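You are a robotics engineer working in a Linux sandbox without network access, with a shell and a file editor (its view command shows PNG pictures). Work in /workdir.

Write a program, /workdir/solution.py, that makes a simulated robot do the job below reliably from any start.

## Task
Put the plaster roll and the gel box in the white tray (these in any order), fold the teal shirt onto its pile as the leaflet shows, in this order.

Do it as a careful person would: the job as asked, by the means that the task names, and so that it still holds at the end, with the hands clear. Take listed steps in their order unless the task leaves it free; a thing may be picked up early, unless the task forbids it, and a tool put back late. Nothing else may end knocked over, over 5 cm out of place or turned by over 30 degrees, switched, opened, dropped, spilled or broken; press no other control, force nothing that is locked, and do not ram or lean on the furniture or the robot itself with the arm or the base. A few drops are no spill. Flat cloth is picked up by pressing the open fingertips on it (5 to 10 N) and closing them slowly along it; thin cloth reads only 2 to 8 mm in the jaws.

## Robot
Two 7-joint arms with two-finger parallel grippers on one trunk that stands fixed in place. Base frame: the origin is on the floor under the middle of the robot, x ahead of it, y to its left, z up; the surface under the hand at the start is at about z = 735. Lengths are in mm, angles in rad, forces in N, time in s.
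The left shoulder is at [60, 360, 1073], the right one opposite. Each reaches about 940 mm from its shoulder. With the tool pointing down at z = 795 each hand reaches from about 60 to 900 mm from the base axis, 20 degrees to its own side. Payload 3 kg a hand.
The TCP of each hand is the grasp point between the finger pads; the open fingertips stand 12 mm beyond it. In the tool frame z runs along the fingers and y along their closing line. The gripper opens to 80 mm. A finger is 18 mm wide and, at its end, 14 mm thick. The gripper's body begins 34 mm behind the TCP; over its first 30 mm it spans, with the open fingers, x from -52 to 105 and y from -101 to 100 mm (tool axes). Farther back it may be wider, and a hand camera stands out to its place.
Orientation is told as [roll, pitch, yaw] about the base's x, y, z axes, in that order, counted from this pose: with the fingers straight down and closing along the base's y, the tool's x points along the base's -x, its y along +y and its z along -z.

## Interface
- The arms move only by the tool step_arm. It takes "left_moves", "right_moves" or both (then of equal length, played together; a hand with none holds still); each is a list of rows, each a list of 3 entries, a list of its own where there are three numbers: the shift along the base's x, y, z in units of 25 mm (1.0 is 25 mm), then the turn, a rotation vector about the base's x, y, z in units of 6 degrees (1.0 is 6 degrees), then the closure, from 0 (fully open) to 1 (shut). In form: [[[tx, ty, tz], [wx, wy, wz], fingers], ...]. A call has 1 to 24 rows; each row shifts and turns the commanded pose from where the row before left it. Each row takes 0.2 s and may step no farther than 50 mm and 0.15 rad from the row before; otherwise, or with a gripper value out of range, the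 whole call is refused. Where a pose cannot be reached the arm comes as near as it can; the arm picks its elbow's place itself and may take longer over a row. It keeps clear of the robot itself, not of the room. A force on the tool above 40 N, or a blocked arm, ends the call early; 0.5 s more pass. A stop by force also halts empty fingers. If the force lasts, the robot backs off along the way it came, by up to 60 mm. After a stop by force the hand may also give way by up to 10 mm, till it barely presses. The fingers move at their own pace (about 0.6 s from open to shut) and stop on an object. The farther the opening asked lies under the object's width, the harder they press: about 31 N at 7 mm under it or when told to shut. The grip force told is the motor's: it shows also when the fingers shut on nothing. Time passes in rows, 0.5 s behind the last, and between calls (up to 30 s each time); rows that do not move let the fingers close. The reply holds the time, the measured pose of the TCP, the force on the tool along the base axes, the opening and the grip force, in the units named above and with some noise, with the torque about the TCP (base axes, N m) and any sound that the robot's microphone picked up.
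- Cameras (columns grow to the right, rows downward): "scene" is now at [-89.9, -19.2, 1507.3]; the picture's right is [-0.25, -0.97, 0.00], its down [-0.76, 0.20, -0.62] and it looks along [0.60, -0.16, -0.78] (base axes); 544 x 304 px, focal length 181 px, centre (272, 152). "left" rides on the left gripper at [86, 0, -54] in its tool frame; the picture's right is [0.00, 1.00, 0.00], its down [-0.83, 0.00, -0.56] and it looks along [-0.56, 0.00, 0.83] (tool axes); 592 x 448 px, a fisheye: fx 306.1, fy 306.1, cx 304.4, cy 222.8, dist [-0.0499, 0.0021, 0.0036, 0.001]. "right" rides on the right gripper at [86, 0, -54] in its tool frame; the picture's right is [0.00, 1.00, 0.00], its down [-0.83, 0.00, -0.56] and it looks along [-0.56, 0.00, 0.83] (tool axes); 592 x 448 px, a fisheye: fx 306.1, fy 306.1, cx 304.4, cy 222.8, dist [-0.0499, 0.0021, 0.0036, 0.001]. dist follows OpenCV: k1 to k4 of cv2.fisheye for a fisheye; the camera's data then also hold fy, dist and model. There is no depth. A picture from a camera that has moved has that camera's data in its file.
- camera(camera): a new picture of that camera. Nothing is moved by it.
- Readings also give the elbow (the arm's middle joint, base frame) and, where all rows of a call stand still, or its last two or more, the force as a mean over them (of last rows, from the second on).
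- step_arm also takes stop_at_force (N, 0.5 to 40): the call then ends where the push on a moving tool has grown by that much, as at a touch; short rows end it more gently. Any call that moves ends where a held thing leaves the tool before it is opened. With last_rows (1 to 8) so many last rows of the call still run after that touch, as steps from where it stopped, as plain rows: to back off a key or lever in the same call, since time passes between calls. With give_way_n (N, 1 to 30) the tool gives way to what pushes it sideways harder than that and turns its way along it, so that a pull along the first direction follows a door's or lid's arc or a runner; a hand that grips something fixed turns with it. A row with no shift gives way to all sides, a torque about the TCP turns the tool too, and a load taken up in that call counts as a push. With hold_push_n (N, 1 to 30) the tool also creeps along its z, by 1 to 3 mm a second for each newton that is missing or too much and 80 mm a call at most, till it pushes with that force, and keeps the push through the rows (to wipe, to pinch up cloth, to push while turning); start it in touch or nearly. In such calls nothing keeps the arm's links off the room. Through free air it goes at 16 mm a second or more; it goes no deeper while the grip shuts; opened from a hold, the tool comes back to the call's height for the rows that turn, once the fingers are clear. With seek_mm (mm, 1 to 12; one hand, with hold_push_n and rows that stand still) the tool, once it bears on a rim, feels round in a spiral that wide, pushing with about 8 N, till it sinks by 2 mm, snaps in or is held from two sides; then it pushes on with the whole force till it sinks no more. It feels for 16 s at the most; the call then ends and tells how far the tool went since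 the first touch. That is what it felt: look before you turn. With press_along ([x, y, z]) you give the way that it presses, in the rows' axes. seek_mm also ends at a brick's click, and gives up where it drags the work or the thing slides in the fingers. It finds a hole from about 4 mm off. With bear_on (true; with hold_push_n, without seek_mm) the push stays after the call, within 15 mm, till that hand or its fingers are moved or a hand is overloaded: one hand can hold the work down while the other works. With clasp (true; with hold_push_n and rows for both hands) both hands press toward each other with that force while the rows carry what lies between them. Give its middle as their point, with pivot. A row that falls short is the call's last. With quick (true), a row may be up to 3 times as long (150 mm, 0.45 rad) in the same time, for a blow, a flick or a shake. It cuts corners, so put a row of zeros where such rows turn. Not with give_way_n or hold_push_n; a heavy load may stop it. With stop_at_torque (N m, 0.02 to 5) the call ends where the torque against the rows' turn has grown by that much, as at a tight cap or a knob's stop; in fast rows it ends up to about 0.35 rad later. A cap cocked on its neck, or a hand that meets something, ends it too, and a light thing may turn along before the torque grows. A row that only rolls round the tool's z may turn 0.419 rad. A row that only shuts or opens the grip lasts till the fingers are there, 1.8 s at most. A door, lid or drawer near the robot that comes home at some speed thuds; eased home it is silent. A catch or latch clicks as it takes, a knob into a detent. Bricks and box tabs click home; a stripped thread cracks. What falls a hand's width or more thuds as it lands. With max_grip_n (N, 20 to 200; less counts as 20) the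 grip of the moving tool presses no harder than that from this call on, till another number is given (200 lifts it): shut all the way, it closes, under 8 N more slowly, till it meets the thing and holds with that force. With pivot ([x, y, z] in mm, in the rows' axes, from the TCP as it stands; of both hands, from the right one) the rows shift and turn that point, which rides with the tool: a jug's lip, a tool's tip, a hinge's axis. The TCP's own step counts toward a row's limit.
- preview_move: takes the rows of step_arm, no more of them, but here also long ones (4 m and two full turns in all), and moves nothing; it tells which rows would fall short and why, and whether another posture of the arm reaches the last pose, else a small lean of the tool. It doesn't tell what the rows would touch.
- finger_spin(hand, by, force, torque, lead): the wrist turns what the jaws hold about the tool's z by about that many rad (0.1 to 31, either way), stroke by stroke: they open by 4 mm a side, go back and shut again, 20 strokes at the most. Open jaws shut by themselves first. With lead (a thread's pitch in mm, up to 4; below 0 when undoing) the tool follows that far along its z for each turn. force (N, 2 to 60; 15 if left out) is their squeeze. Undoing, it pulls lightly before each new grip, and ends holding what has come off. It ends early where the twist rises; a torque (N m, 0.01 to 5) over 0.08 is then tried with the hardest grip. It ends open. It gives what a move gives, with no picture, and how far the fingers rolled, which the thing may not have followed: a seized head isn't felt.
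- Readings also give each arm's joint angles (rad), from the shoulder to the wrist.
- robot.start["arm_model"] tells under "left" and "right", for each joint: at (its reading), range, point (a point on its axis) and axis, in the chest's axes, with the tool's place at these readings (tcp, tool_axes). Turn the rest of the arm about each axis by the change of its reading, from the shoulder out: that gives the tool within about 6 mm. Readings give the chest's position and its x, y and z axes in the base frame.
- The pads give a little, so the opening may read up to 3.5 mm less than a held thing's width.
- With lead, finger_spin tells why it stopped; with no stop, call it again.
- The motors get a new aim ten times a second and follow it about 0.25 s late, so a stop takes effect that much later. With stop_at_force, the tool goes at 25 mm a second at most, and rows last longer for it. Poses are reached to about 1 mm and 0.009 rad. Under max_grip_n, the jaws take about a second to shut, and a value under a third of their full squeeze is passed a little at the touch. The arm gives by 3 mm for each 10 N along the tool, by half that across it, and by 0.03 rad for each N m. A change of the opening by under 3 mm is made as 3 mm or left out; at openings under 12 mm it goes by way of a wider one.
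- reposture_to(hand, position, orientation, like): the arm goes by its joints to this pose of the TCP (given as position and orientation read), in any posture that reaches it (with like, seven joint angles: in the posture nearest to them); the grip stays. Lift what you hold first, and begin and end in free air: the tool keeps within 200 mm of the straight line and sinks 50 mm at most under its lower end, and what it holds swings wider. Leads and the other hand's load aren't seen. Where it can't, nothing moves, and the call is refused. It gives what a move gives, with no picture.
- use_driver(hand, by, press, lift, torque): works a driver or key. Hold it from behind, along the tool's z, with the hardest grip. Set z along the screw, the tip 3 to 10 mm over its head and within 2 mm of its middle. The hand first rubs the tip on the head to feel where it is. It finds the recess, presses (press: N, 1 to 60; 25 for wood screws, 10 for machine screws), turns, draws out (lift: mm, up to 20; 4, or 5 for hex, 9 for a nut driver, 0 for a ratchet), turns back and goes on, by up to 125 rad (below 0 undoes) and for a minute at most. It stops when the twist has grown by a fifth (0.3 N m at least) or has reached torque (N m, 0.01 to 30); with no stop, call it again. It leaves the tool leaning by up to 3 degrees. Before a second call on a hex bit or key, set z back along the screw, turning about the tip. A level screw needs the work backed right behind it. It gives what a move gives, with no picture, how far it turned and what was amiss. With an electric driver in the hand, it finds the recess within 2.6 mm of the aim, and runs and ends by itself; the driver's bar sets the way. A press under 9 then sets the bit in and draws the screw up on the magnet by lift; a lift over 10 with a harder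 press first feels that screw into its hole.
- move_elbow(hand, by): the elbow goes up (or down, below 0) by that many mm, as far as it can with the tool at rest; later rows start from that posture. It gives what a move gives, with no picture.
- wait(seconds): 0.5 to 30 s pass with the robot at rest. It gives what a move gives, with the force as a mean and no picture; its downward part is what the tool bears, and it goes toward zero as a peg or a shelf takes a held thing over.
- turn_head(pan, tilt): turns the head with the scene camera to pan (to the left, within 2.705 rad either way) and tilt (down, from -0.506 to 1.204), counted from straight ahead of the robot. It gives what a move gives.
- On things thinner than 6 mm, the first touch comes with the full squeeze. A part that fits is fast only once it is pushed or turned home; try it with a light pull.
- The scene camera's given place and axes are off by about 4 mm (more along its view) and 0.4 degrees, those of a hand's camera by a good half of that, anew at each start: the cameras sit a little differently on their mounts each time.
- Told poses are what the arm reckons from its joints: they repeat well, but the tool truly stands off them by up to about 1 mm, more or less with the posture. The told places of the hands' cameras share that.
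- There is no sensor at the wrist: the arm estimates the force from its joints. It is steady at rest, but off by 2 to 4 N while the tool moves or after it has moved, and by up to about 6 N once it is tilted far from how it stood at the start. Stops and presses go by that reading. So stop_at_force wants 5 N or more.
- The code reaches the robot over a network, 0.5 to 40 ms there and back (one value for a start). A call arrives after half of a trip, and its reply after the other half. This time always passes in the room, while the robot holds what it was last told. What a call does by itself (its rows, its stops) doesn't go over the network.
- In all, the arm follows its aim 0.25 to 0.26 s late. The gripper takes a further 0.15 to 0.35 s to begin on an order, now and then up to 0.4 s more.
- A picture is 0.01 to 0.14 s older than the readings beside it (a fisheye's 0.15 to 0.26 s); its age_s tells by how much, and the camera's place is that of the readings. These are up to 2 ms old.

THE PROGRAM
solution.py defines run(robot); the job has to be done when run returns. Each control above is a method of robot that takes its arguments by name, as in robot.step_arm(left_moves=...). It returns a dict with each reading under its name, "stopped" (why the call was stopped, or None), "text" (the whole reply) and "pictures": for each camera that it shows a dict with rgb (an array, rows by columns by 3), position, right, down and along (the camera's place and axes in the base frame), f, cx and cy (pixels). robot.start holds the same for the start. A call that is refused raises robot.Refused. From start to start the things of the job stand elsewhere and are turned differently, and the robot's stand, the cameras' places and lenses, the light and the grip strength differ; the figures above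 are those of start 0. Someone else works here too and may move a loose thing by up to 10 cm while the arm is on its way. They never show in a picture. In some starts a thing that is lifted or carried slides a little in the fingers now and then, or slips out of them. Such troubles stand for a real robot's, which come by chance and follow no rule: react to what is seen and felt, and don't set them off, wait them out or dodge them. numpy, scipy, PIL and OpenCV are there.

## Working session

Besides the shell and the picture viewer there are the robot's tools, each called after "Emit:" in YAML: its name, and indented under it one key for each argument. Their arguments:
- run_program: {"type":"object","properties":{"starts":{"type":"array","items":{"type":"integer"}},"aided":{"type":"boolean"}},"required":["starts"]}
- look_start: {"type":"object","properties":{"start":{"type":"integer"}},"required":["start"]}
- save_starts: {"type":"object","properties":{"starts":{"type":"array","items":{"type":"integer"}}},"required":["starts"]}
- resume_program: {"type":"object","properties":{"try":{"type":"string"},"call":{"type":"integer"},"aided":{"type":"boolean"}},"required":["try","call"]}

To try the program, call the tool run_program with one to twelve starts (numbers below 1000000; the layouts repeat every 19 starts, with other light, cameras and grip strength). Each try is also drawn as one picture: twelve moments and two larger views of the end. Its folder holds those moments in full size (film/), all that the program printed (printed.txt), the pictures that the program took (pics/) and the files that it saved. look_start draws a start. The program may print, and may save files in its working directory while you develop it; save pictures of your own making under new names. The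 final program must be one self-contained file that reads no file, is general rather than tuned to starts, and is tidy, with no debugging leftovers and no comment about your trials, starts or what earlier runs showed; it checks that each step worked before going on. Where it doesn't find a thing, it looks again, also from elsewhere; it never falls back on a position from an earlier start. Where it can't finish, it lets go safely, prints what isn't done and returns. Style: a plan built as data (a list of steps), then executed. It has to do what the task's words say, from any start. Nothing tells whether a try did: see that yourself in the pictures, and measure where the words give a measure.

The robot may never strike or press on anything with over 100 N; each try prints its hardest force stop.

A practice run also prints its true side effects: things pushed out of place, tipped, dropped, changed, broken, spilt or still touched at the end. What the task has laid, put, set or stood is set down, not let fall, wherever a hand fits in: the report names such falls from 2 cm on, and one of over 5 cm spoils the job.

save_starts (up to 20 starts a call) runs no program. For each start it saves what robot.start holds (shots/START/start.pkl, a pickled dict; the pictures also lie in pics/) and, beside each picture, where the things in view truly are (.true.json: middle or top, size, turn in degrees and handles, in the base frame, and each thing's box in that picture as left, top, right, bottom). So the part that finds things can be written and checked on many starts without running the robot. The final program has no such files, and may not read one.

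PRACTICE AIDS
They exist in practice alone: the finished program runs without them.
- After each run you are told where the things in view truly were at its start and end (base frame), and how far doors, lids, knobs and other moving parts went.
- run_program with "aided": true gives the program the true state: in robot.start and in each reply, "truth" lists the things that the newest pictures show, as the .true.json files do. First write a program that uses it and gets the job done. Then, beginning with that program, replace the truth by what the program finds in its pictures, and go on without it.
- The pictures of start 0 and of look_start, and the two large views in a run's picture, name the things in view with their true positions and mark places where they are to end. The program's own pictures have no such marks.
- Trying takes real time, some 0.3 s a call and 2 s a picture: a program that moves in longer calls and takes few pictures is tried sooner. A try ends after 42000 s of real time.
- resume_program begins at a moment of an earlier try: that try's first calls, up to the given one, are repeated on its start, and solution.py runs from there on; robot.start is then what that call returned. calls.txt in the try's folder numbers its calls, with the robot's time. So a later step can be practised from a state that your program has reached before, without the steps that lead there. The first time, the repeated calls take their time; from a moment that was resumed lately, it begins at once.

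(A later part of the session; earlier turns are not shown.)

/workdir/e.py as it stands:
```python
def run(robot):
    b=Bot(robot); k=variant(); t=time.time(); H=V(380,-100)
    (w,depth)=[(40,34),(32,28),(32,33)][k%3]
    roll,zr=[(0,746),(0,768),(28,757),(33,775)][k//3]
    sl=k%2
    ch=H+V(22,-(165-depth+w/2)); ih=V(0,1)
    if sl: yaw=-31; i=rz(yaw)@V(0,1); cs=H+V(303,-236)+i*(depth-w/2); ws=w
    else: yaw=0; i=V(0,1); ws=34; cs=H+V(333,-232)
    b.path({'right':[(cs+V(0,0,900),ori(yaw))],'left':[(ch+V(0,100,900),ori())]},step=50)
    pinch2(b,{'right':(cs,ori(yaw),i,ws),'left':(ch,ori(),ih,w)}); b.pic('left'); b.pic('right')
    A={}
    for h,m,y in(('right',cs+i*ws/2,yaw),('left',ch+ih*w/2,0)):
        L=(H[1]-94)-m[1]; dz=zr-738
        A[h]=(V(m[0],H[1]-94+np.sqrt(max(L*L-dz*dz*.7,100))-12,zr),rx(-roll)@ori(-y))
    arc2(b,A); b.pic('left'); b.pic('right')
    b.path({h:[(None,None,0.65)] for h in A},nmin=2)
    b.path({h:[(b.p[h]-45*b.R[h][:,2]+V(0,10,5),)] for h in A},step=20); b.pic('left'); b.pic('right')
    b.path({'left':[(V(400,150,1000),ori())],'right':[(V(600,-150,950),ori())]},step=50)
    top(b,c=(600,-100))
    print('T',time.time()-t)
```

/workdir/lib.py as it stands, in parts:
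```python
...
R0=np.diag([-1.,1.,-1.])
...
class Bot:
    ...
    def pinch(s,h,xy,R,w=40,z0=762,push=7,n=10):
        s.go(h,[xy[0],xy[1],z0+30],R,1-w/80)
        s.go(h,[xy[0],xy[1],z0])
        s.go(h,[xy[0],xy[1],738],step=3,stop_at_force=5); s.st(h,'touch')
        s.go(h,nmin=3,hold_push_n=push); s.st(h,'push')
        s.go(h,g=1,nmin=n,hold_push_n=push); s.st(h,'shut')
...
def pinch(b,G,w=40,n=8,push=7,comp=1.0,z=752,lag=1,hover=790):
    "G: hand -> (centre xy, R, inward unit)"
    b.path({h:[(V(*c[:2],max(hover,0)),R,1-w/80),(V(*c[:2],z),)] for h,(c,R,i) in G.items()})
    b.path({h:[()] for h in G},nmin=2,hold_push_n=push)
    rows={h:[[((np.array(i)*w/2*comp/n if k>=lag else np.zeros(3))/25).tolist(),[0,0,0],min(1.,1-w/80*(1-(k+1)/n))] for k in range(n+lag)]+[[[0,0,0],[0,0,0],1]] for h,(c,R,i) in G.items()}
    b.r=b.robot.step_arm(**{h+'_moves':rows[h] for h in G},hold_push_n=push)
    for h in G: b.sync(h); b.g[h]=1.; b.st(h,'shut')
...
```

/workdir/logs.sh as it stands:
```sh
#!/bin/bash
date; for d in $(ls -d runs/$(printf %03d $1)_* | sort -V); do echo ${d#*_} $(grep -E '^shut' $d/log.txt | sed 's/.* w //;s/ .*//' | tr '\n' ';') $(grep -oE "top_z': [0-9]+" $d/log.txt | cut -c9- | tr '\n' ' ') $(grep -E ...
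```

Emit:
run_program:
  starts: [13,32,51,70,89,108,127,146,165,184,203,222]
  aided: true

```text
start 13: the program ran to its end; ended at 23 s after 15 calls; force stops 0; side effects: none; picture: runs/008_start13/film.png
truly, at the start (base frame, mm): plaster roll middle [391.0, 203.0, 747.0], turned -87.0 degrees; shirt tray top [445.0, 320.0, 739.0], turned -94.0 degrees; gel box middle [498.0, 169.0, 748.0], turned -9.0 degrees; teal shirt middle [611.0, -100.0, 737.0], its own corners (two of the hem, then the upper outer ends) [[380.0, -267.0, 737.0], [380.0, 66.0, 737.0], [726.0, 152.0, 738.0], [726.0, -352.0, 738.0]], the middle of its top edge [814.0, -100.0, 737.0], 100% lying open; white tray middle [445.0, 320.0, 750.0], turned -94.0 degrees; red tape gun middle [539.0, 504.0, 764.0], turned 10.0 degrees
truly, at the end (base frame, mm): plaster roll middle [391.0, 203.0, 747.0], turned -87.0 degrees; shirt tray top [445.0, 320.0, 739.0], turned -94.0 degrees; gel box middle [498.0, 169.0, 748.0], turned -9.0 degrees; teal shirt middle [610.0, -86.0, 739.0], its own corners (two of the hem, then the upper outer ends) [[379.0, -157.0, 747.0], [385.0, 56.0, 737.0], [733.0, 130.0, 737.0], [709.0, -96.0, 756.0]], the middle of its top edge [810.0, -125.0, 737.0], 78% lying open; white tray middle [445.0, 320.0, 750.0], turned -94.0 degrees

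start 32: the program ran to its end; ended at 24 s after 15 calls; force stops 0; side effects: none; picture: runs/008_start32/film.png
truly, at the start (base frame, mm): plaster roll middle [391.0, 203.0, 747.0], turned -87.0 degrees; shirt tray top [445.0, 320.0, 739.0], turned -94.0 degrees; gel box middle [498.0, 169.0, 748.0], turned -9.0 degrees; teal shirt middle [611.0, -100.0, 737.0], its own corners (two of the hem, then the upper outer ends) [[380.0, -267.0, 737.0], [380.0, 66.0, 737.0], [726.0, 152.0, 738.0], [726.0, -352.0, 738.0]], the middle of its top edge [814.0, -100.0, 737.0], 100% lying open; white tray middle [445.0, 320.0, 750.0], turned -94.0 degrees; red tape gun middle [539.0, 504.0, 764.0], turned 10.0 degrees
truly, at the end (base frame, mm): plaster roll middle [391.0, 203.0, 747.0], turned -87.0 degrees; shirt tray top [445.0, 320.0, 739.0], turned -94.0 degrees; gel box middle [498.0, 169.0, 748.0], turned -9.0 degrees; teal shirt middle [613.0, -84.0, 739.0], its own corners (two of the hem, then the upper outer ends) [[384.0, -155.0, 750.0], [384.0, 53.0, 737.0], [730.0, 135.0, 737.0], [732.0, -73.0, 742.0]], the middle of its top edge [816.0, -117.0, 737.0], 79% lying open; white tray middle [445.0, 320.0, 750.0], turned -94.0 degrees

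start 51: the program ran to its end; ended at 23 s after 15 calls; force stops 0; side effects: none; picture: runs/008_start51/film.png
truly, at the start (base frame, mm): plaster roll middle [391.0, 203.0, 747.0], turned -87.0 degrees; shirt tray top [445.0, 320.0, 739.0], turned -94.0 degrees; gel box middle [498.0, 169.0, 748.0], turned -9.0 degrees; teal shirt middle [611.0, -100.0, 737.0], its own corners (two of the hem, then the upper outer ends) [[380.0, -267.0, 737.0], [380.0, 66.0, 737.0], [726.0, 152.0, 738.0], [726.0, -352.0, 738.0]], the middle of its top edge [814.0, -100.0, 737.0], 100% lying open; red tape gun middle [539.0, 504.0, 764.0], turned 10.0 degrees; white tray middle [445.0, 320.0, 750.0], turned -94.0 degrees; brown carton right wall middle [505.0, 710.0, 739.0], turned to 2.0 degrees (shut 90.0, open 0.0); brown carton right top flap middle [587.0, 710.0, 739.0], turned to -0.0 degrees (shut 90.0, open 0.0)
truly, at the end (base frame, mm): plaster roll middle [391.0, 203.0, 747.0], turned -87.0 degrees; shirt tray top [445.0, 320.0, 739.0], turned -94.0 degrees; gel box middle [498.0, 169.0, 748.0], turned -9.0 degrees; teal shirt middle [607.0, -80.0, 739.0], its own corners (two of the hem, then the upper outer ends) [[379.0, -152.0, 754.0], [379.0, 57.0, 737.0], [727.0, 137.0, 737.0], [712.0, -92.0, 755.0]], the middle of its top edge [809.0, -117.0, 737.0], 79% lying open; white tray middle [445.0, 320.0, 750.0], turned -94.0 degrees
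truly, parts that move: brown carton right wall turns from 90 (shut) to 0 (open) degrees: 2 at the start, 2 to 2 on the way, 2 at the end; brown carton right top flap turns from 90 (shut) to 0 (open) degrees: -0 at the start, -0 to -0 on the way, -0 at the end

start 70: the program ran to its end; ended at 23 s after 15 calls; force stops 0; side effects: none; picture: runs/008_start70/film.png
truly, at the start (base frame, mm): plaster roll middle [391.0, 202.0, 747.0], turned -87.0 degrees; shirt tray top [445.0, 320.0, 739.0], turned -94.0 degrees; gel box middle [498.0, 169.0, 748.0], turned -9.0 degrees; teal shirt middle [611.0, -100.0, 737.0], its own corners (two of the hem, then the upper outer ends) [[379.0, -267.0, 737.0], [380.0, 66.0, 737.0], [726.0, 152.0, 738.0], [726.0, -353.0, 738.0]], the middle of its top edge [814.0, -100.0, 737.0], 100% lying open; white tray middle [445.0, 320.0, 750.0], turned -94.0 degrees; red tape gun middle [539.0, 504.0, 764.0], turned 10.0 degrees; brown carton right wall middle [505.0, 710.0, 739.0], turned to 2.0 degrees (shut 90.0, open 0.0); brown carton right bottom flap middle [423.0, 710.0, 739.0], turned to -0.0 degrees (shut 90.0, open 0.0); brown carton right top flap middle [588.0, 710.0, 739.0], turned to -0.0 degrees (shut 90.0, open 0.0); folded teal shirt middle [515.0, -518.0, 766.0], turned -86.0 degrees; brown carton back wall middle [505.0, 740.0, 746.0], turned to 178.0 degrees (shut 90.0, open 0.0); brown carton back bottom flap middle [419.0, 740.0, 746.0], turned to 0.0 degrees (shut 90.0, open 0.0)
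truly, at the end (base frame, mm): plaster roll middle [391.0, 202.0, 747.0], turned -87.0 degrees; shirt tray top [445.0, 320.0, 739.0], turned -94.0 degrees; gel box middle [498.0, 169.0, 748.0], turned -9.0 degrees; teal shirt middle [607.0, -74.0, 740.0], its own corners (two of the hem, then the upper outer ends) [[382.0, -147.0, 749.0], [376.0, 57.0, 737.0], [722.0, 145.0, 737.0], [736.0, -84.0, 754.0]], the middle of its top edge [809.0, -108.0, 737.0], 78% lying open; white tray middle [445.0, 320.0, 750.0], turned -94.0 degrees
truly, parts that move: brown carton right wall turns from 90 (shut) to 0 (open) degrees: 2 at the start, 2 to 2 on the way, 2 at the end; brown carton right bottom flap turns from 90 (shut) to 0 (open) degrees: -0 at the start, -0 to -0 on the way, -0 at the end; brown carton right top flap turns from 90 (shut) to 0 (open) degrees: -0 at the start, -0 to -0 on the way, -0 at the end; brown carton back wall turns from 90 (shut) to 0 (open) degrees: 178 at the start, 178 to 178 on the way, 178 at the end; brown carton back bottom flap turns from 90 (shut) to 0 (open) degrees: 0 at the start, 0 to 0 on the way, 0 at the end

start 89: the program ran to its end; ended at 22 s after 15 calls; force stops 0; side effects: none; picture: runs/008_start89/film.png
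truly, at the start (base frame, mm): plaster roll middle [391.0, 203.0, 747.0], turned -87.0 degrees; shirt tray top [445.0, 320.0, 739.0], turned -94.0 degrees; gel box middle [498.0, 169.0, 748.0], turned -9.0 degrees; teal shirt middle [611.0, -100.0, 737.0], its own corners (two of the hem, then the upper outer ends) [[380.0, -267.0, 737.0], [380.0, 66.0, 737.0], [726.0, 152.0, 738.0], [726.0, -352.0, 738.0]], the middle of its top edge [814.0, -100.0, 737.0], 100% lying open; white tray middle [445.0, 320.0, 750.0], turned -94.0 degrees; red tape gun middle [539.0, 504.0, 764.0], turned 10.0 degrees
truly, at the end (base frame, mm): plaster roll middle [391.0, 203.0, 747.0], turned -87.0 degrees; shirt tray top [445.0, 320.0, 739.0], turned -94.0 degrees; gel box middle [498.0, 169.0, 748.0], turned -9.0 degrees; teal shirt middle [609.0, -74.0, 740.0], its own corners (two of the hem, then the upper outer ends) [[381.0, -144.0, 753.0], [378.0, 59.0, 737.0], [724.0, 146.0, 737.0], [728.0, -100.0, 756.0]], the middle of its top edge [812.0, -107.0, 737.0], 77% lying open; white tray middle [445.0, 320.0, 750.0], turned -94.0 degrees

start 108: the program ran to its end; ended at 18 s after 15 calls; force stops 0; side effects: none; picture: runs/008_start108/film.png
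truly, at the start (base frame, mm): plaster roll middle [391.0, 203.0, 747.0], turned -87.0 degrees; shirt tray top [445.0, 320.0, 739.0], turned -94.0 degrees; gel box middle [498.0, 169.0, 748.0], turned -9.0 degrees; teal shirt middle [611.0, -100.0, 737.0], its own corners (two of the hem, then the upper outer ends) [[380.0, -267.0, 737.0], [380.0, 66.0, 737.0], [726.0, 152.0, 738.0], [726.0, -352.0, 738.0]], the middle of its top edge [814.0, -100.0, 737.0], 100% lying open; white tray middle [445.0, 320.0, 750.0], turned -94.0 degrees; red tape gun middle [539.0, 504.0, 764.0], turned 10.0 degrees
truly, at the end (base frame, mm): plaster roll middle [391.0, 203.0, 747.0], turned -87.0 degrees; shirt tray top [445.0, 320.0, 739.0], turned -94.0 degrees; gel box middle [498.0, 169.0, 748.0], turned -9.0 degrees; teal shirt middle [606.0, -74.0, 740.0], its own corners (two of the hem, then the upper outer ends) [[384.0, -180.0, 763.0], [376.0, 58.0, 737.0], [723.0, 146.0, 737.0], [734.0, -82.0, 759.0]], the middle of its top edge [808.0, -107.0, 737.0], 78% lying open; white tray middle [445.0, 320.0, 750.0], turned -94.0 degrees

start 127: the program ran to its end; ended at 18 s after 15 calls; force stops 0; side effects: none; picture: runs/008_start127/film.png
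truly, at the start (base frame, mm): plaster roll middle [391.0, 202.0, 747.0], turned -87.0 degrees; shirt tray top [445.0, 320.0, 739.0], turned -94.0 degrees; gel box middle [498.0, 169.0, 748.0], turned -9.0 degrees; teal shirt middle [611.0, -100.0, 737.0], its own corners (two of the hem, then the upper outer ends) [[379.0, -267.0, 737.0], [380.0, 66.0, 737.0], [726.0, 152.0, 738.0], [726.0, -353.0, 738.0]], the middle of its top edge [814.0, -100.0, 737.0], 100% lying open; white tray middle [445.0, 320.0, 750.0], turned -94.0 degrees; red tape gun middle [539.0, 504.0, 764.0], turned 10.0 degrees
truly, at the end (base frame, mm): plaster roll middle [391.0, 202.0, 747.0], turned -87.0 degrees; shirt tray top [445.0, 320.0, 739.0], turned -94.0 degrees; gel box middle [498.0, 169.0, 748.0], turned -9.0 degrees; teal shirt middle [609.0, -77.0, 740.0], its own corners (two of the hem, then the upper outer ends) [[379.0, -151.0, 752.0], [378.0, 56.0, 737.0], [724.0, 144.0, 737.0], [702.0, -86.0, 760.0]], the middle of its top edge [812.0, -109.0, 737.0], 79% lying open; white tray middle [445.0, 320.0, 750.0], turned -94.0 degrees

start 146: the program ran to its end; ended at 30 s after 15 calls; force stops 0; side effects: none; picture: runs/008_start146/film.png
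truly, at the start (base frame, mm): plaster roll middle [391.0, 202.0, 747.0], turned -87.0 degrees; shirt tray top [445.0, 320.0, 739.0], turned -94.0 degrees; gel box middle [498.0, 169.0, 748.0], turned -9.0 degrees; teal shirt middle [611.0, -100.0, 737.0], its own corners (two of the hem, then the upper outer ends) [[379.0, -267.0, 737.0], [380.0, 66.0, 737.0], [726.0, 152.0, 738.0], [726.0, -353.0, 738.0]], the middle of its top edge [814.0, -100.0, 737.0], 100% lying open; white tray middle [445.0, 320.0, 750.0], turned -94.0 degrees; red tape gun middle [539.0, 504.0, 764.0], turned 10.0 degrees; folded teal shirt middle [515.0, -518.0, 766.0], turned -86.0 degrees; folded teal shirt middle [517.0, -525.0, 745.0], turned -88.0 degrees
truly, at the end (base frame, mm): plaster roll middle [391.0, 202.0, 747.0], turned -87.0 degrees; shirt tray top [445.0, 320.0, 739.0], turned -94.0 degrees; gel box middle [498.0, 169.0, 748.0], turned -9.0 degrees; teal shirt middle [606.0, -71.0, 740.0], its own corners (two of the hem, then the upper outer ends) [[378.0, -146.0, 752.0], [376.0, 59.0, 737.0], [722.0, 147.0, 737.0], [723.0, -56.0, 748.0]], the middle of its top edge [809.0, -105.0, 737.0], 78% lying open; white tray middle [445.0, 320.0, 750.0], turned -94.0 degrees

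start 165: the program ran to its end; ended at 24 s after 15 calls; force stops 0; side effects: none; picture: runs/008_start165/film.png
truly, at the start (base frame, mm): plaster roll middle [391.0, 202.0, 747.0], turned -87.0 degrees; shirt tray top [445.0, 320.0, 739.0], turned -94.0 degrees; gel box middle [498.0, 169.0, 748.0], turned -9.0 degrees; teal shirt middle [611.0, -100.0, 737.0], its own corners (two of the hem, then the upper outer ends) [[379.0, -267.0, 737.0], [380.0, 66.0, 737.0], [726.0, 152.0, 738.0], [726.0, -353.0, 738.0]], the middle of its top edge [814.0, -100.0, 737.0], 100% lying open; white tray middle [445.0, 320.0, 750.0], turned -94.0 degrees; red tape gun middle [539.0, 504.0, 764.0], turned 10.0 degrees
truly, at the end (base frame, mm): plaster roll middle [391.0, 202.0, 747.0], turned -87.0 degrees; shirt tray top [445.0, 320.0, 739.0], turned -94.0 degrees; gel box middle [498.0, 169.0, 748.0], turned -9.0 degrees; teal shirt middle [609.0, -74.0, 739.0], its own corners (two of the hem, then the upper outer ends) [[381.0, -141.0, 760.0], [380.0, 59.0, 737.0], [726.0, 145.0, 737.0], [710.0, -55.0, 761.0]], the middle of its top edge [812.0, -109.0, 737.0], 78% lying open; white tray middle [445.0, 320.0, 750.0], turned -94.0 degrees

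start 184: the program ran to its end; ended at 25 s after 15 calls; force stops 0; side effects: none; picture: runs/008_start184/film.png
truly, at the start (base frame, mm): plaster roll middle [391.0, 202.0, 747.0], turned -87.0 degrees; shirt tray top [445.0, 320.0, 739.0], turned -94.0 degrees; gel box middle [498.0, 169.0, 748.0], turned -9.0 degrees; teal shirt middle [611.0, -100.0, 737.0], its own corners (two of the hem, then the upper outer ends) [[379.0, -267.0, 737.0], [380.0, 66.0, 737.0], [726.0, 152.0, 738.0], [726.0, -353.0, 738.0]], the middle of its top edge [814.0, -100.0, 737.0], 100% lying open; white tray middle [445.0, 320.0, 750.0], turned -94.0 degrees; red tape gun middle [539.0, 504.0, 764.0], turned 10.0 degrees; folded teal shirt middle [515.0, -518.0, 766.0], turned -86.0 degrees; folded teal shirt middle [517.0, -525.0, 745.0], turned -88.0 degrees
truly, at the end (base frame, mm): plaster roll middle [391.0, 202.0, 747.0], turned -87.0 degrees; shirt tray top [445.0, 320.0, 739.0], turned -94.0 degrees; gel box middle [498.0, 169.0, 748.0], turned -9.0 degrees; teal shirt middle [607.0, -76.0, 740.0], its own corners (two of the hem, then the upper outer ends) [[381.0, -170.0, 759.0], [377.0, 57.0, 737.0], [723.0, 145.0, 737.0], [729.0, -74.0, 757.0]], the middle of its top edge [810.0, -108.0, 737.0], 79% lying open; white tray middle [445.0, 320.0, 750.0], turned -94.0 degrees

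start 203: the program ran to its end; ended at 23 s after 15 calls; force stops 0; side effects: none; picture: runs/008_start203/film.png
truly, at the start (base frame, mm): plaster roll middle [391.0, 202.0, 747.0], turned -87.0 degrees; shirt tray top [445.0, 320.0, 739.0], turned -94.0 degrees; gel box middle [498.0, 169.0, 748.0], turned -9.0 degrees; teal shirt middle [611.0, -100.0, 737.0], its own corners (two of the hem, then the upper outer ends) [[379.0, -267.0, 737.0], [380.0, 66.0, 737.0], [726.0, 152.0, 738.0], [726.0, -353.0, 738.0]], the middle of its top edge [814.0, -100.0, 737.0], 100% lying open; white tray middle [445.0, 320.0, 750.0], turned -94.0 degrees; red tape gun middle [539.0, 504.0, 764.0], turned 10.0 degrees; brown carton right wall middle [505.0, 710.0, 739.0], turned to 2.0 degrees (shut 90.0, open 0.0); brown carton right top flap middle [588.0, 710.0, 739.0], turned to -0.0 degrees (shut 90.0, open 0.0); brown carton right bottom flap middle [423.0, 710.0, 739.0], turned to -0.0 degrees (shut 90.0, open 0.0)
truly, at the end (base frame, mm): plaster roll middle [391.0, 202.0, 747.0], turned -87.0 degrees; shirt tray top [445.0, 320.0, 739.0], turned -94.0 degrees; gel box middle [498.0, 169.0, 748.0], turned -9.0 degrees; teal shirt middle [608.0, -74.0, 739.0], its own corners (two of the hem, then the upper outer ends) [[381.0, -147.0, 754.0], [379.0, 58.0, 737.0], [725.0, 144.0, 737.0], [710.0, -98.0, 761.0]], the middle of its top edge [812.0, -109.0, 737.0], 77% lying open; white tray middle [445.0, 320.0, 750.0], turned -94.0 degrees
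truly, parts that move: brown carton right wall turns from 90 (shut) to 0 (open) degrees: 2 at the start, 2 to 2 on the way, 2 at the end; brown carton right top flap turns from 90 (shut) to 0 (open) degrees: -0 at the start, -0 to -0 on the way, -0 at the end; brown carton right bottom flap turns from 90 (shut) to 0 (open) degrees: -0 at the start, -0 to -0 on the way, -0 at the end

start 222: the program ran to its end; ended at 18 s after 15 calls; force stops 0; side effects: none; picture: runs/008_start222/film.png
truly, at the start (base frame, mm): plaster roll middle [391.0, 203.0, 747.0], turned -87.0 degrees; shirt tray top [445.0, 320.0, 739.0], turned -94.0 degrees; gel box middle [498.0, 169.0, 748.0], turned -9.0 degrees; teal shirt middle [611.0, -100.0, 737.0], its own corners (two of the hem, then the upper outer ends) [[380.0, -267.0, 737.0], [380.0, 66.0, 737.0], [726.0, 152.0, 738.0], [726.0, -352.0, 738.0]], the middle of its top edge [814.0, -100.0, 737.0], 100% lying open; white tray middle [445.0, 320.0, 750.0], turned -94.0 degrees; red tape gun middle [539.0, 504.0, 764.0], turned 10.0 degrees; brown carton right bottom flap middle [423.0, 710.0, 739.0], turned to -0.0 degrees (shut 90.0, open 0.0); brown carton right wall middle [505.0, 710.0, 739.0], turned to 2.0 degrees (shut 90.0, open 0.0)
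truly, at the end (base frame, mm): plaster roll middle [391.0, 203.0, 747.0], turned -87.0 degrees; shirt tray top [445.0, 320.0, 739.0], turned -94.0 degrees; gel box middle [498.0, 169.0, 748.0], turned -9.0 degrees; teal shirt middle [606.0, -75.0, 740.0], its own corners (two of the hem, then the upper outer ends) [[381.0, -172.0, 758.0], [376.0, 58.0, 737.0], [723.0, 145.0, 737.0], [731.0, -74.0, 752.0]], the middle of its top edge [808.0, -108.0, 737.0], 78% lying open; white tray middle [445.0, 320.0, 750.0], turned -94.0 degrees
truly, parts that move: brown carton right bottom flap turns from 90 (shut) to 0 (open) degrees: -0 at the start, -0 to -0 on the way, -0 at the end; brown carton right wall turns from 90 (shut) to 0 (open) degrees: 2 at the start, 2 to 2 on the way, 2 at the end
```

```bash
cd /workdir; ./logs.sh 8; python3 osheet.py 8 'o*.png' 6 0.75 100 0 500 540
```

```text
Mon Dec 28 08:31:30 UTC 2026
start13 2.0;3.3; 767 T 715.2191035747528
start32 3.9;4.4; 762 T 669.3121902942657
start51 2.9;3.2; 762 T 732.638102054596
start70 4.1;3.3; 760 T 556.6585347652435
start89 3.2;3.5; 767 T 814.1501789093018
start108 4.3;3.9; 770 T 386.5887920856476
start127 2.3;3.6; 768 T 403.2338888645172
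start146 3.6;4.3; 770 T 959.5793762207031
start165 3.5;4.2; 762 T 919.7014319896698
start184 4.6;3.0; 766 T 559.7912046909332
start203 3.4;3.6; 768 T 704.4173536300659
start222 3.8;3.2; 773 T 402.7674207687378
```

View /workdir/v/a.png

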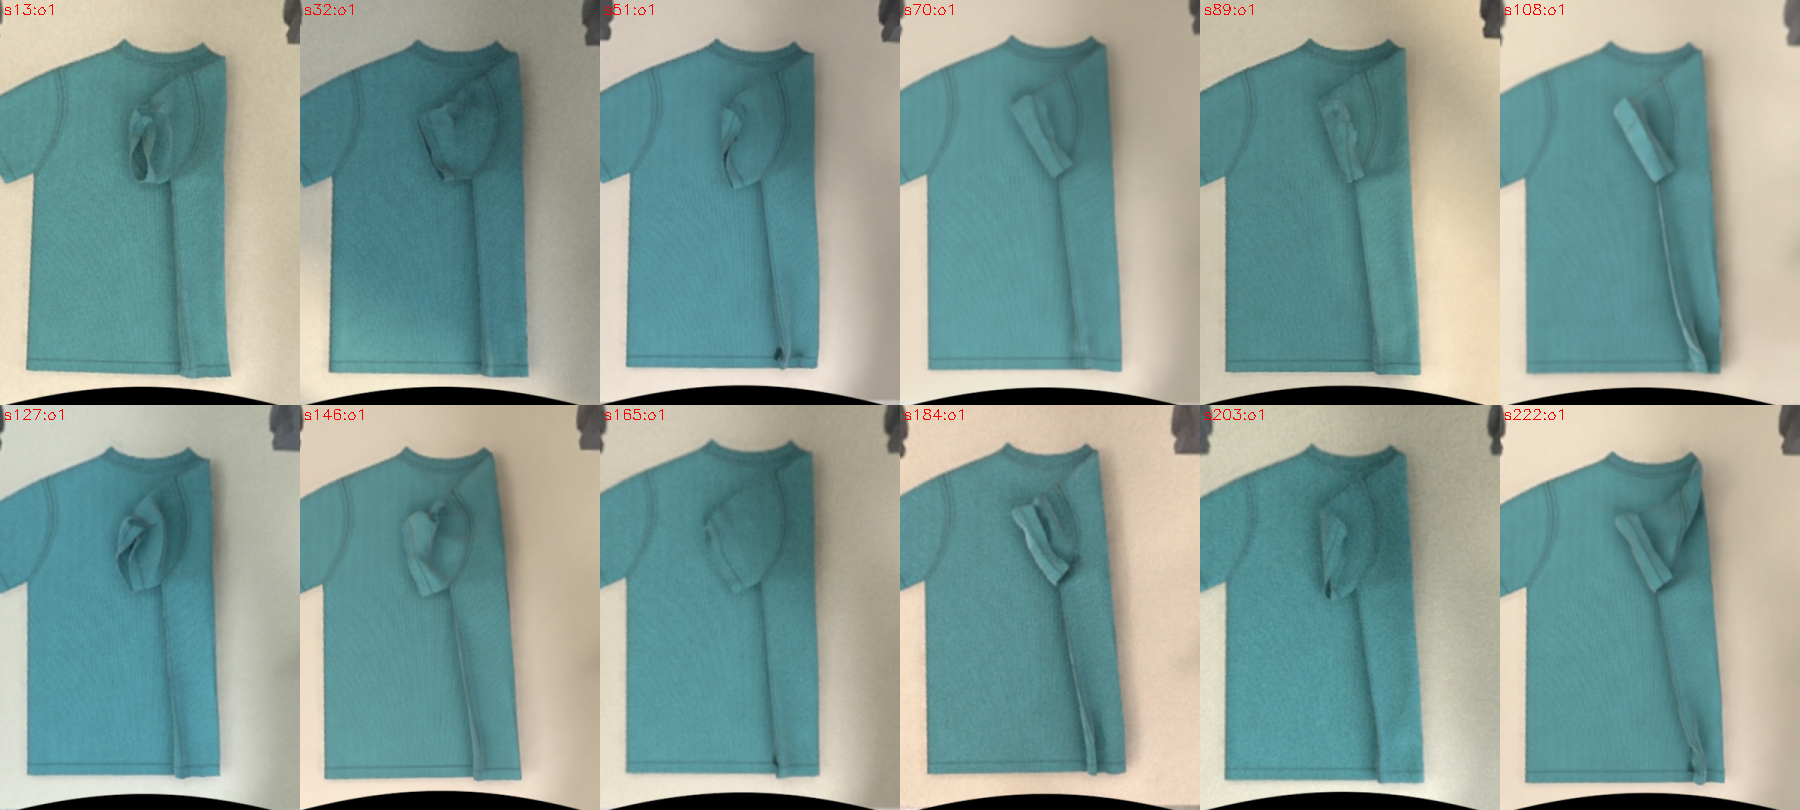

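```bash
cd /workdir
cp e.py e8.py; for s in 13 32 51 70 108 146; do grep -h shut runs/008_start$s/log.txt | cut -c1-100; sed -n 2,3p runs/008_start$s/calls.txt | tr '\n' ' '; echo;  done; S=32,70,146,165,203 python3 osheet.py 8 'pics/00*_*.png,pics/01[0-5]*_*.png' 6 0.95 130 40 460 290
```

```text
shut r 9.9 [713.8, -317.4, 749.5] [-0. -0. -0.] F [1.1, -2.7, 6.8] w 2.0 30.3
shut l 9.9 [403.3, -234.3, 749.9] [-0. -0.  0.] F [-1.4, -0.5, 7.2] w 3.3 41.0
2 5.6 s step_arm 3 9.9 s step_arm 
shut r 9.2 [697.4, -312.8, 749.6] [  0.  -0. -31.] F [1.4, -2.9, 6.8] w 3.9 22.2
shut l 9.2 [402.5, -239.8, 749.8] [-0. -0. -0.] F [0.0, -1.7, 5.7] w 4.4 13.3
2 5.7 s step_arm 3 9.2 s step_arm 
shut r 9.6 [713.4, -317.6, 749.5] [-0.  0.  0.] F [-0.2, -0.3, 7.0] w 2.9 44.4
shut l 9.6 [403.0, -234.6, 749.9] [-0. -0. -0.] F [-0.2, -2.4, 4.4] w 3.2 44.6
2 6.0 s step_arm 3 9.6 s step_arm 
shut r 9.6 [700.9, -309.2, 749.5] [  0.  -0. -31.] F [0.2, -0.2, 6.3] w 4.1 22.9
shut l 9.6 [402.3, -236.2, 749.6] [-0.  0.  0.] F [-0.1, -1.0, 5.7] w 3.3 22.7
2 5.9 s step_arm 3 9.6 s step_arm 
shut r 9.2 [700.7, -309.5, 750.0] [  0.  -0. -31.] F [-0.7, -1.8, 6.2] w 4.3 16.1
shut l 9.2 [403.1, -235.3, 749.5] [-0. -0. -0.] F [0.6, -0.3, 6.3] w 3.9 23.8
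2 5.7 s step_arm 3 9.2 s step_arm 
shut r 10.4 [697.0, -314.3, 749.4] [  0.  -0. -31.] F [-1.1, 0.6, 7.3] w 3.6 34.0
shut l 10.4 [402.4, -239.6, 748.8] [-0. -0.  0.] F [-0.4, -2.4, 6.0] w 4.3 21.5
2 5.6 s step_arm 3 10.4 s step_arm 
```

View /workdir/v/a.png

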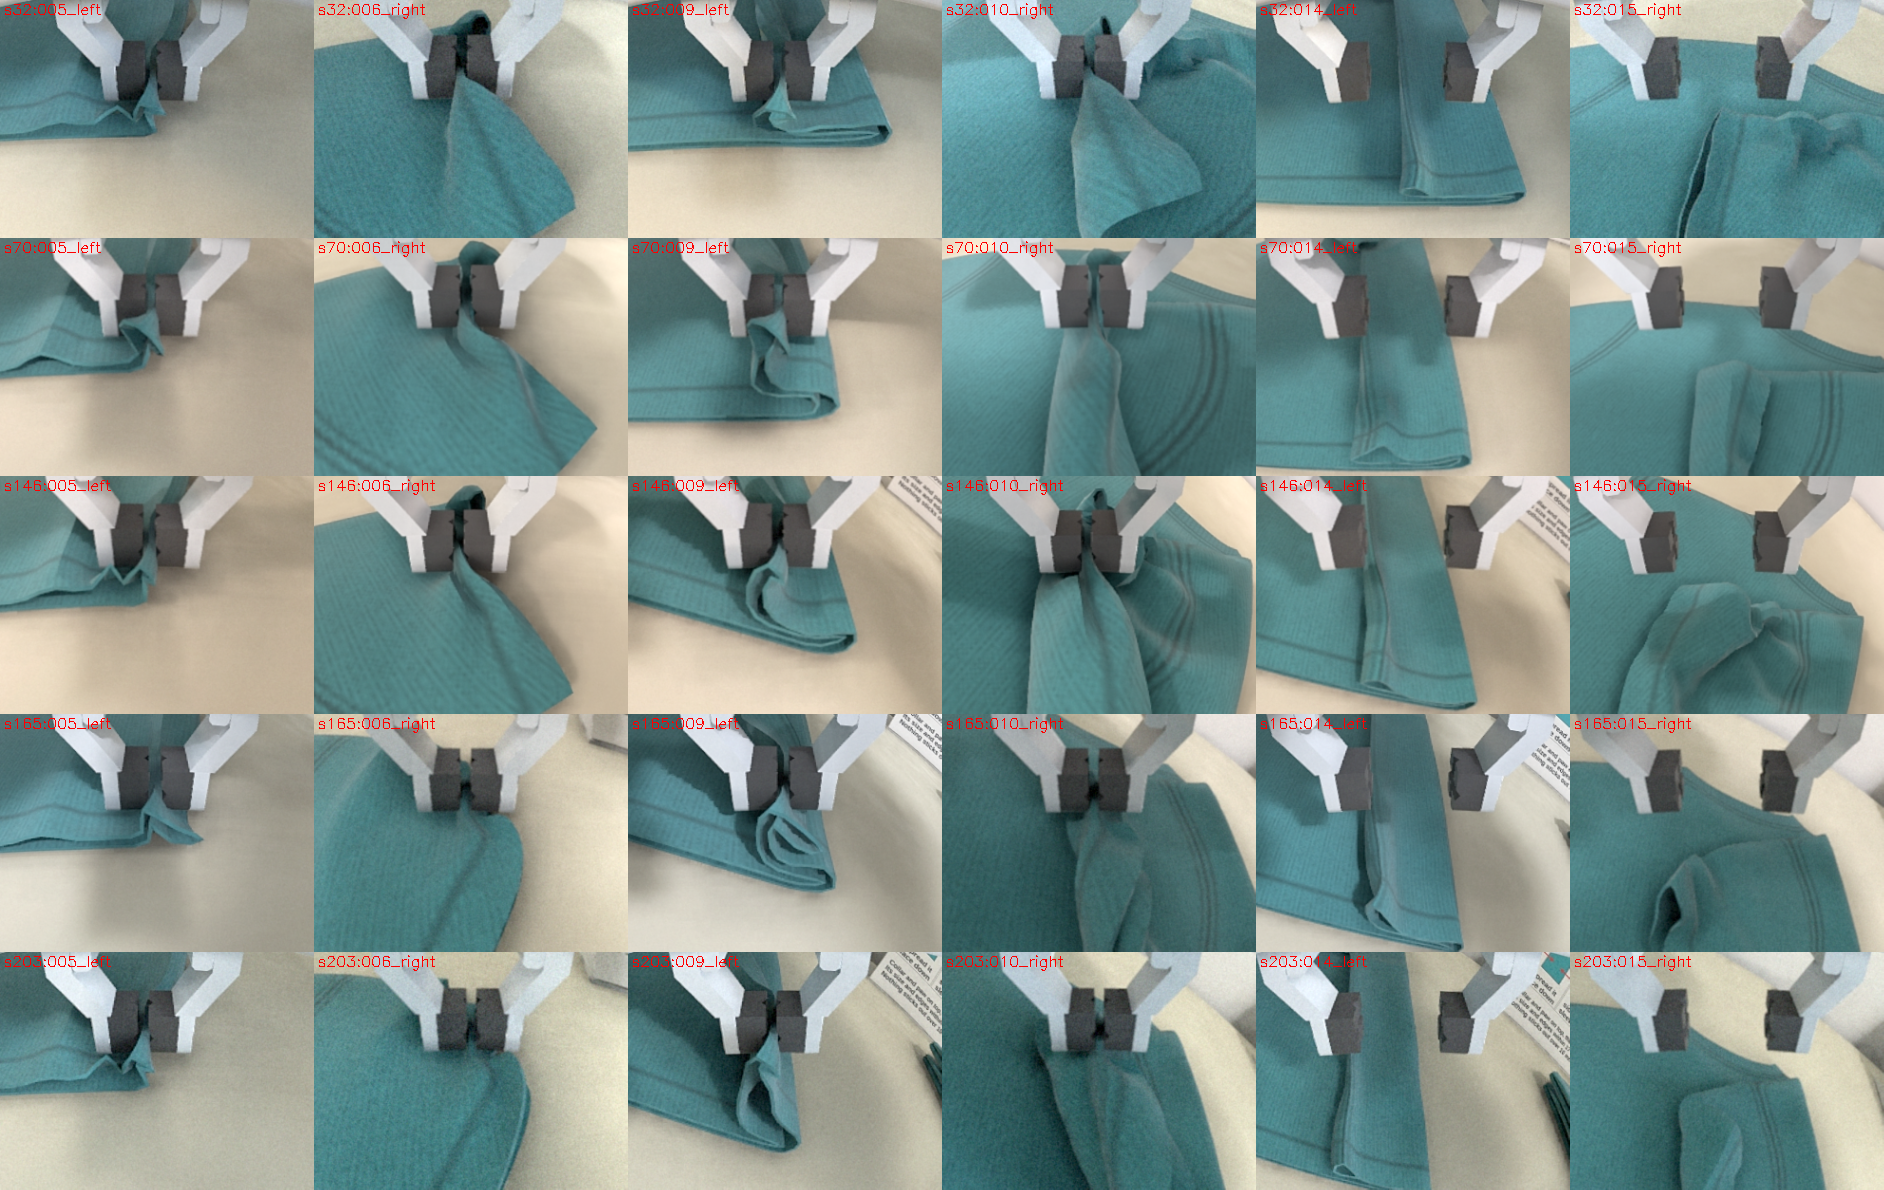

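```bash
cd /workdir
python3 - <<'E'
from lib import *
import builtins
P=builtins.print
ims=[]
for i in range(19):
    s=pickle.load(open(f'shots/{i}/start.pkl','rb'))
    for h in ('right','left'):
        c=s['pictures'][h]; R=Rot.from_euler('xyz',s[h+'_orientation']).as_matrix()@R0
        if h=='right' or i<3: P(i,h[0],np.round(R.T@(c['position']-s[h+'_position'])),np.round(R.T@c['along'],2),c['f'],c['cx'],c['cy'],c['dist'],c['rgb'].shape,s['pictures']['scene']['f'])
    ims.append(cv2.resize(s['pictures']['left' if i%2 else 'right']['rgb'],None,fx=.6,fy=.6,interpolation=cv2.INTER_AREA))
ims.append(ims[0]*0)
cv2.imwrite('v/a.png',np.vstack([np.hstack(ims[i:i+5]) for i in range(0,20,5)])[...,::-1])
E
```

```text
0 r [ 85.   0. -54.] [-0.56  0.    0.83] 306.1 304.4 222.8 [-0.0499  0.0021  0.0036  0.001 ] (448, 592, 3) 181.2
0 l [ 86.  -0. -54.] [-0.56 -0.    0.83] 306.1 304.4 222.8 [-0.0499  0.0021  0.0036  0.001 ] (448, 592, 3) 181.2
1 r [ 84.   0. -54.] [-0.56 -0.    0.83] 306.1 304.4 222.8 [-0.0499  0.0021  0.0036  0.001 ] (448, 592, 3) 211.4
1 l [ 87.  -0. -55.] [-0.56 -0.    0.83] 306.1 304.4 222.8 [-0.0499  0.0021  0.0036  0.001 ] (448, 592, 3) 211.4
2 r [ 85.  -1. -54.] [-0.56  0.    0.83] 306.1 304.4 222.8 [-0.0499  0.0021  0.0036  0.001 ] (448, 592, 3) 241.4
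2 l [ 86.   1. -54.] [-0.56  0.    0.83] 306.1 304.4 222.8 [-0.0499  0.0021  0.0036  0.001 ] (448, 592, 3) 241.4
3 r [ 84.   0. -54.] [-0.56 -0.    0.83] 306.1 304.4 222.8 [-0.0499  0.0021  0.0036  0.001 ] (448, 592, 3) 248.0
4 r [ 86.  -1. -55.] [-0.56 -0.    0.83] 306.1 304.4 222.8 [-0.0499  0.0021  0.0036  0.001 ] (448, 592, 3) 192.3
5 r [ 85.  -0. -55.] [-0.56 -0.    0.83] 306.1 304.4 222.8 [-0.0499  0.0021  0.0036  0.001 ] (448, 592, 3) 212.8
6 r [ 85.   1. -54.] [-0.56 -0.    0.83] 306.1 304.4 222.8 [-0.0499  0.0021  0.0036  0.001 ] (448, 592, 3) 252.6
7 r [ 86.  -2. -54.] [-0.56  0.    0.83] 306.1 304.4 222.8 [-0.0499  0.0021  0.0036  0.001 ] (448, 592, 3) 209.6
8 r [ 86.  -1. -55.] [-0.56  0.    0.83] 306.1 304.4 222.8 [-0.0499  0.0021  0.0036  0.001 ] (448, 592, 3) 241.0
9 r [ 86.  -1. -55.] [-0.56  0.    0.83] 306.1 304.4 222.8 [-0.0499  0.0021  0.0036  0.001 ] (448, 592, 3) 214.3
10 r [ 86.  -1. -54.] [-0.56 -0.    0.83] 306.1 304.4 222.8 [-0.0499  0.0021  0.0036  0.001 ] (448, 592, 3) 218.7
11 r [ 86.  -1. -54.] [-0.56 -0.    0.83] 306.1 304.4 222.8 [-0.0499  0.0021  0.0036  0.001 ] (448, 592, 3) 214.0
12 r [ 86.  -1. -55.] [-0.56  0.    0.83] 306.1 304.4 222.8 [-0.0499  0.0021  0.0036  0.001 ] (448, 592, 3) 197.1
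13 r [ 84.  -0. -54.] [-0.56 -0.    0.83] 306.1 304.4 222.8 [-0.0499  0.0021  0.0036  0.001 ] (448, 592, 3) 197.5
14 r [ 87.  -0. -55.] [-0.56 -0.    0.83] 306.1 304.4 222.8 [-0.0499  0.0021  0.0036  0.001 ] (448, 592, 3) 248.7
15 r [ 86.  -1. -54.] [-0.56  0.    0.83] 306.1 304.4 222.8 [-0.0499  0.0021  0.0036  0.001 ] (448, 592, 3) 246.8
16 r [ 85.   0. -54.] [-0.56 -0.    0.83] 306.1 304.4 222.8 [-0.0499  0.0021  0.0036  0.001 ] (448, 592, 3) 217.8
17 r [ 87.  -0. -54.] [-0.56 -0.    0.83] 306.1 304.4 222.8 [-0.0499  0.0021  0.0036  0.001 ] (448, 592, 3) 204.2
18 r [ 85.  -1. -54.] [-0.56  0.    0.83] 306.1 304.4 222.8 [-0.0499  0.0021  0.0036  0.001 ] (448, 592, 3) 203.2
```

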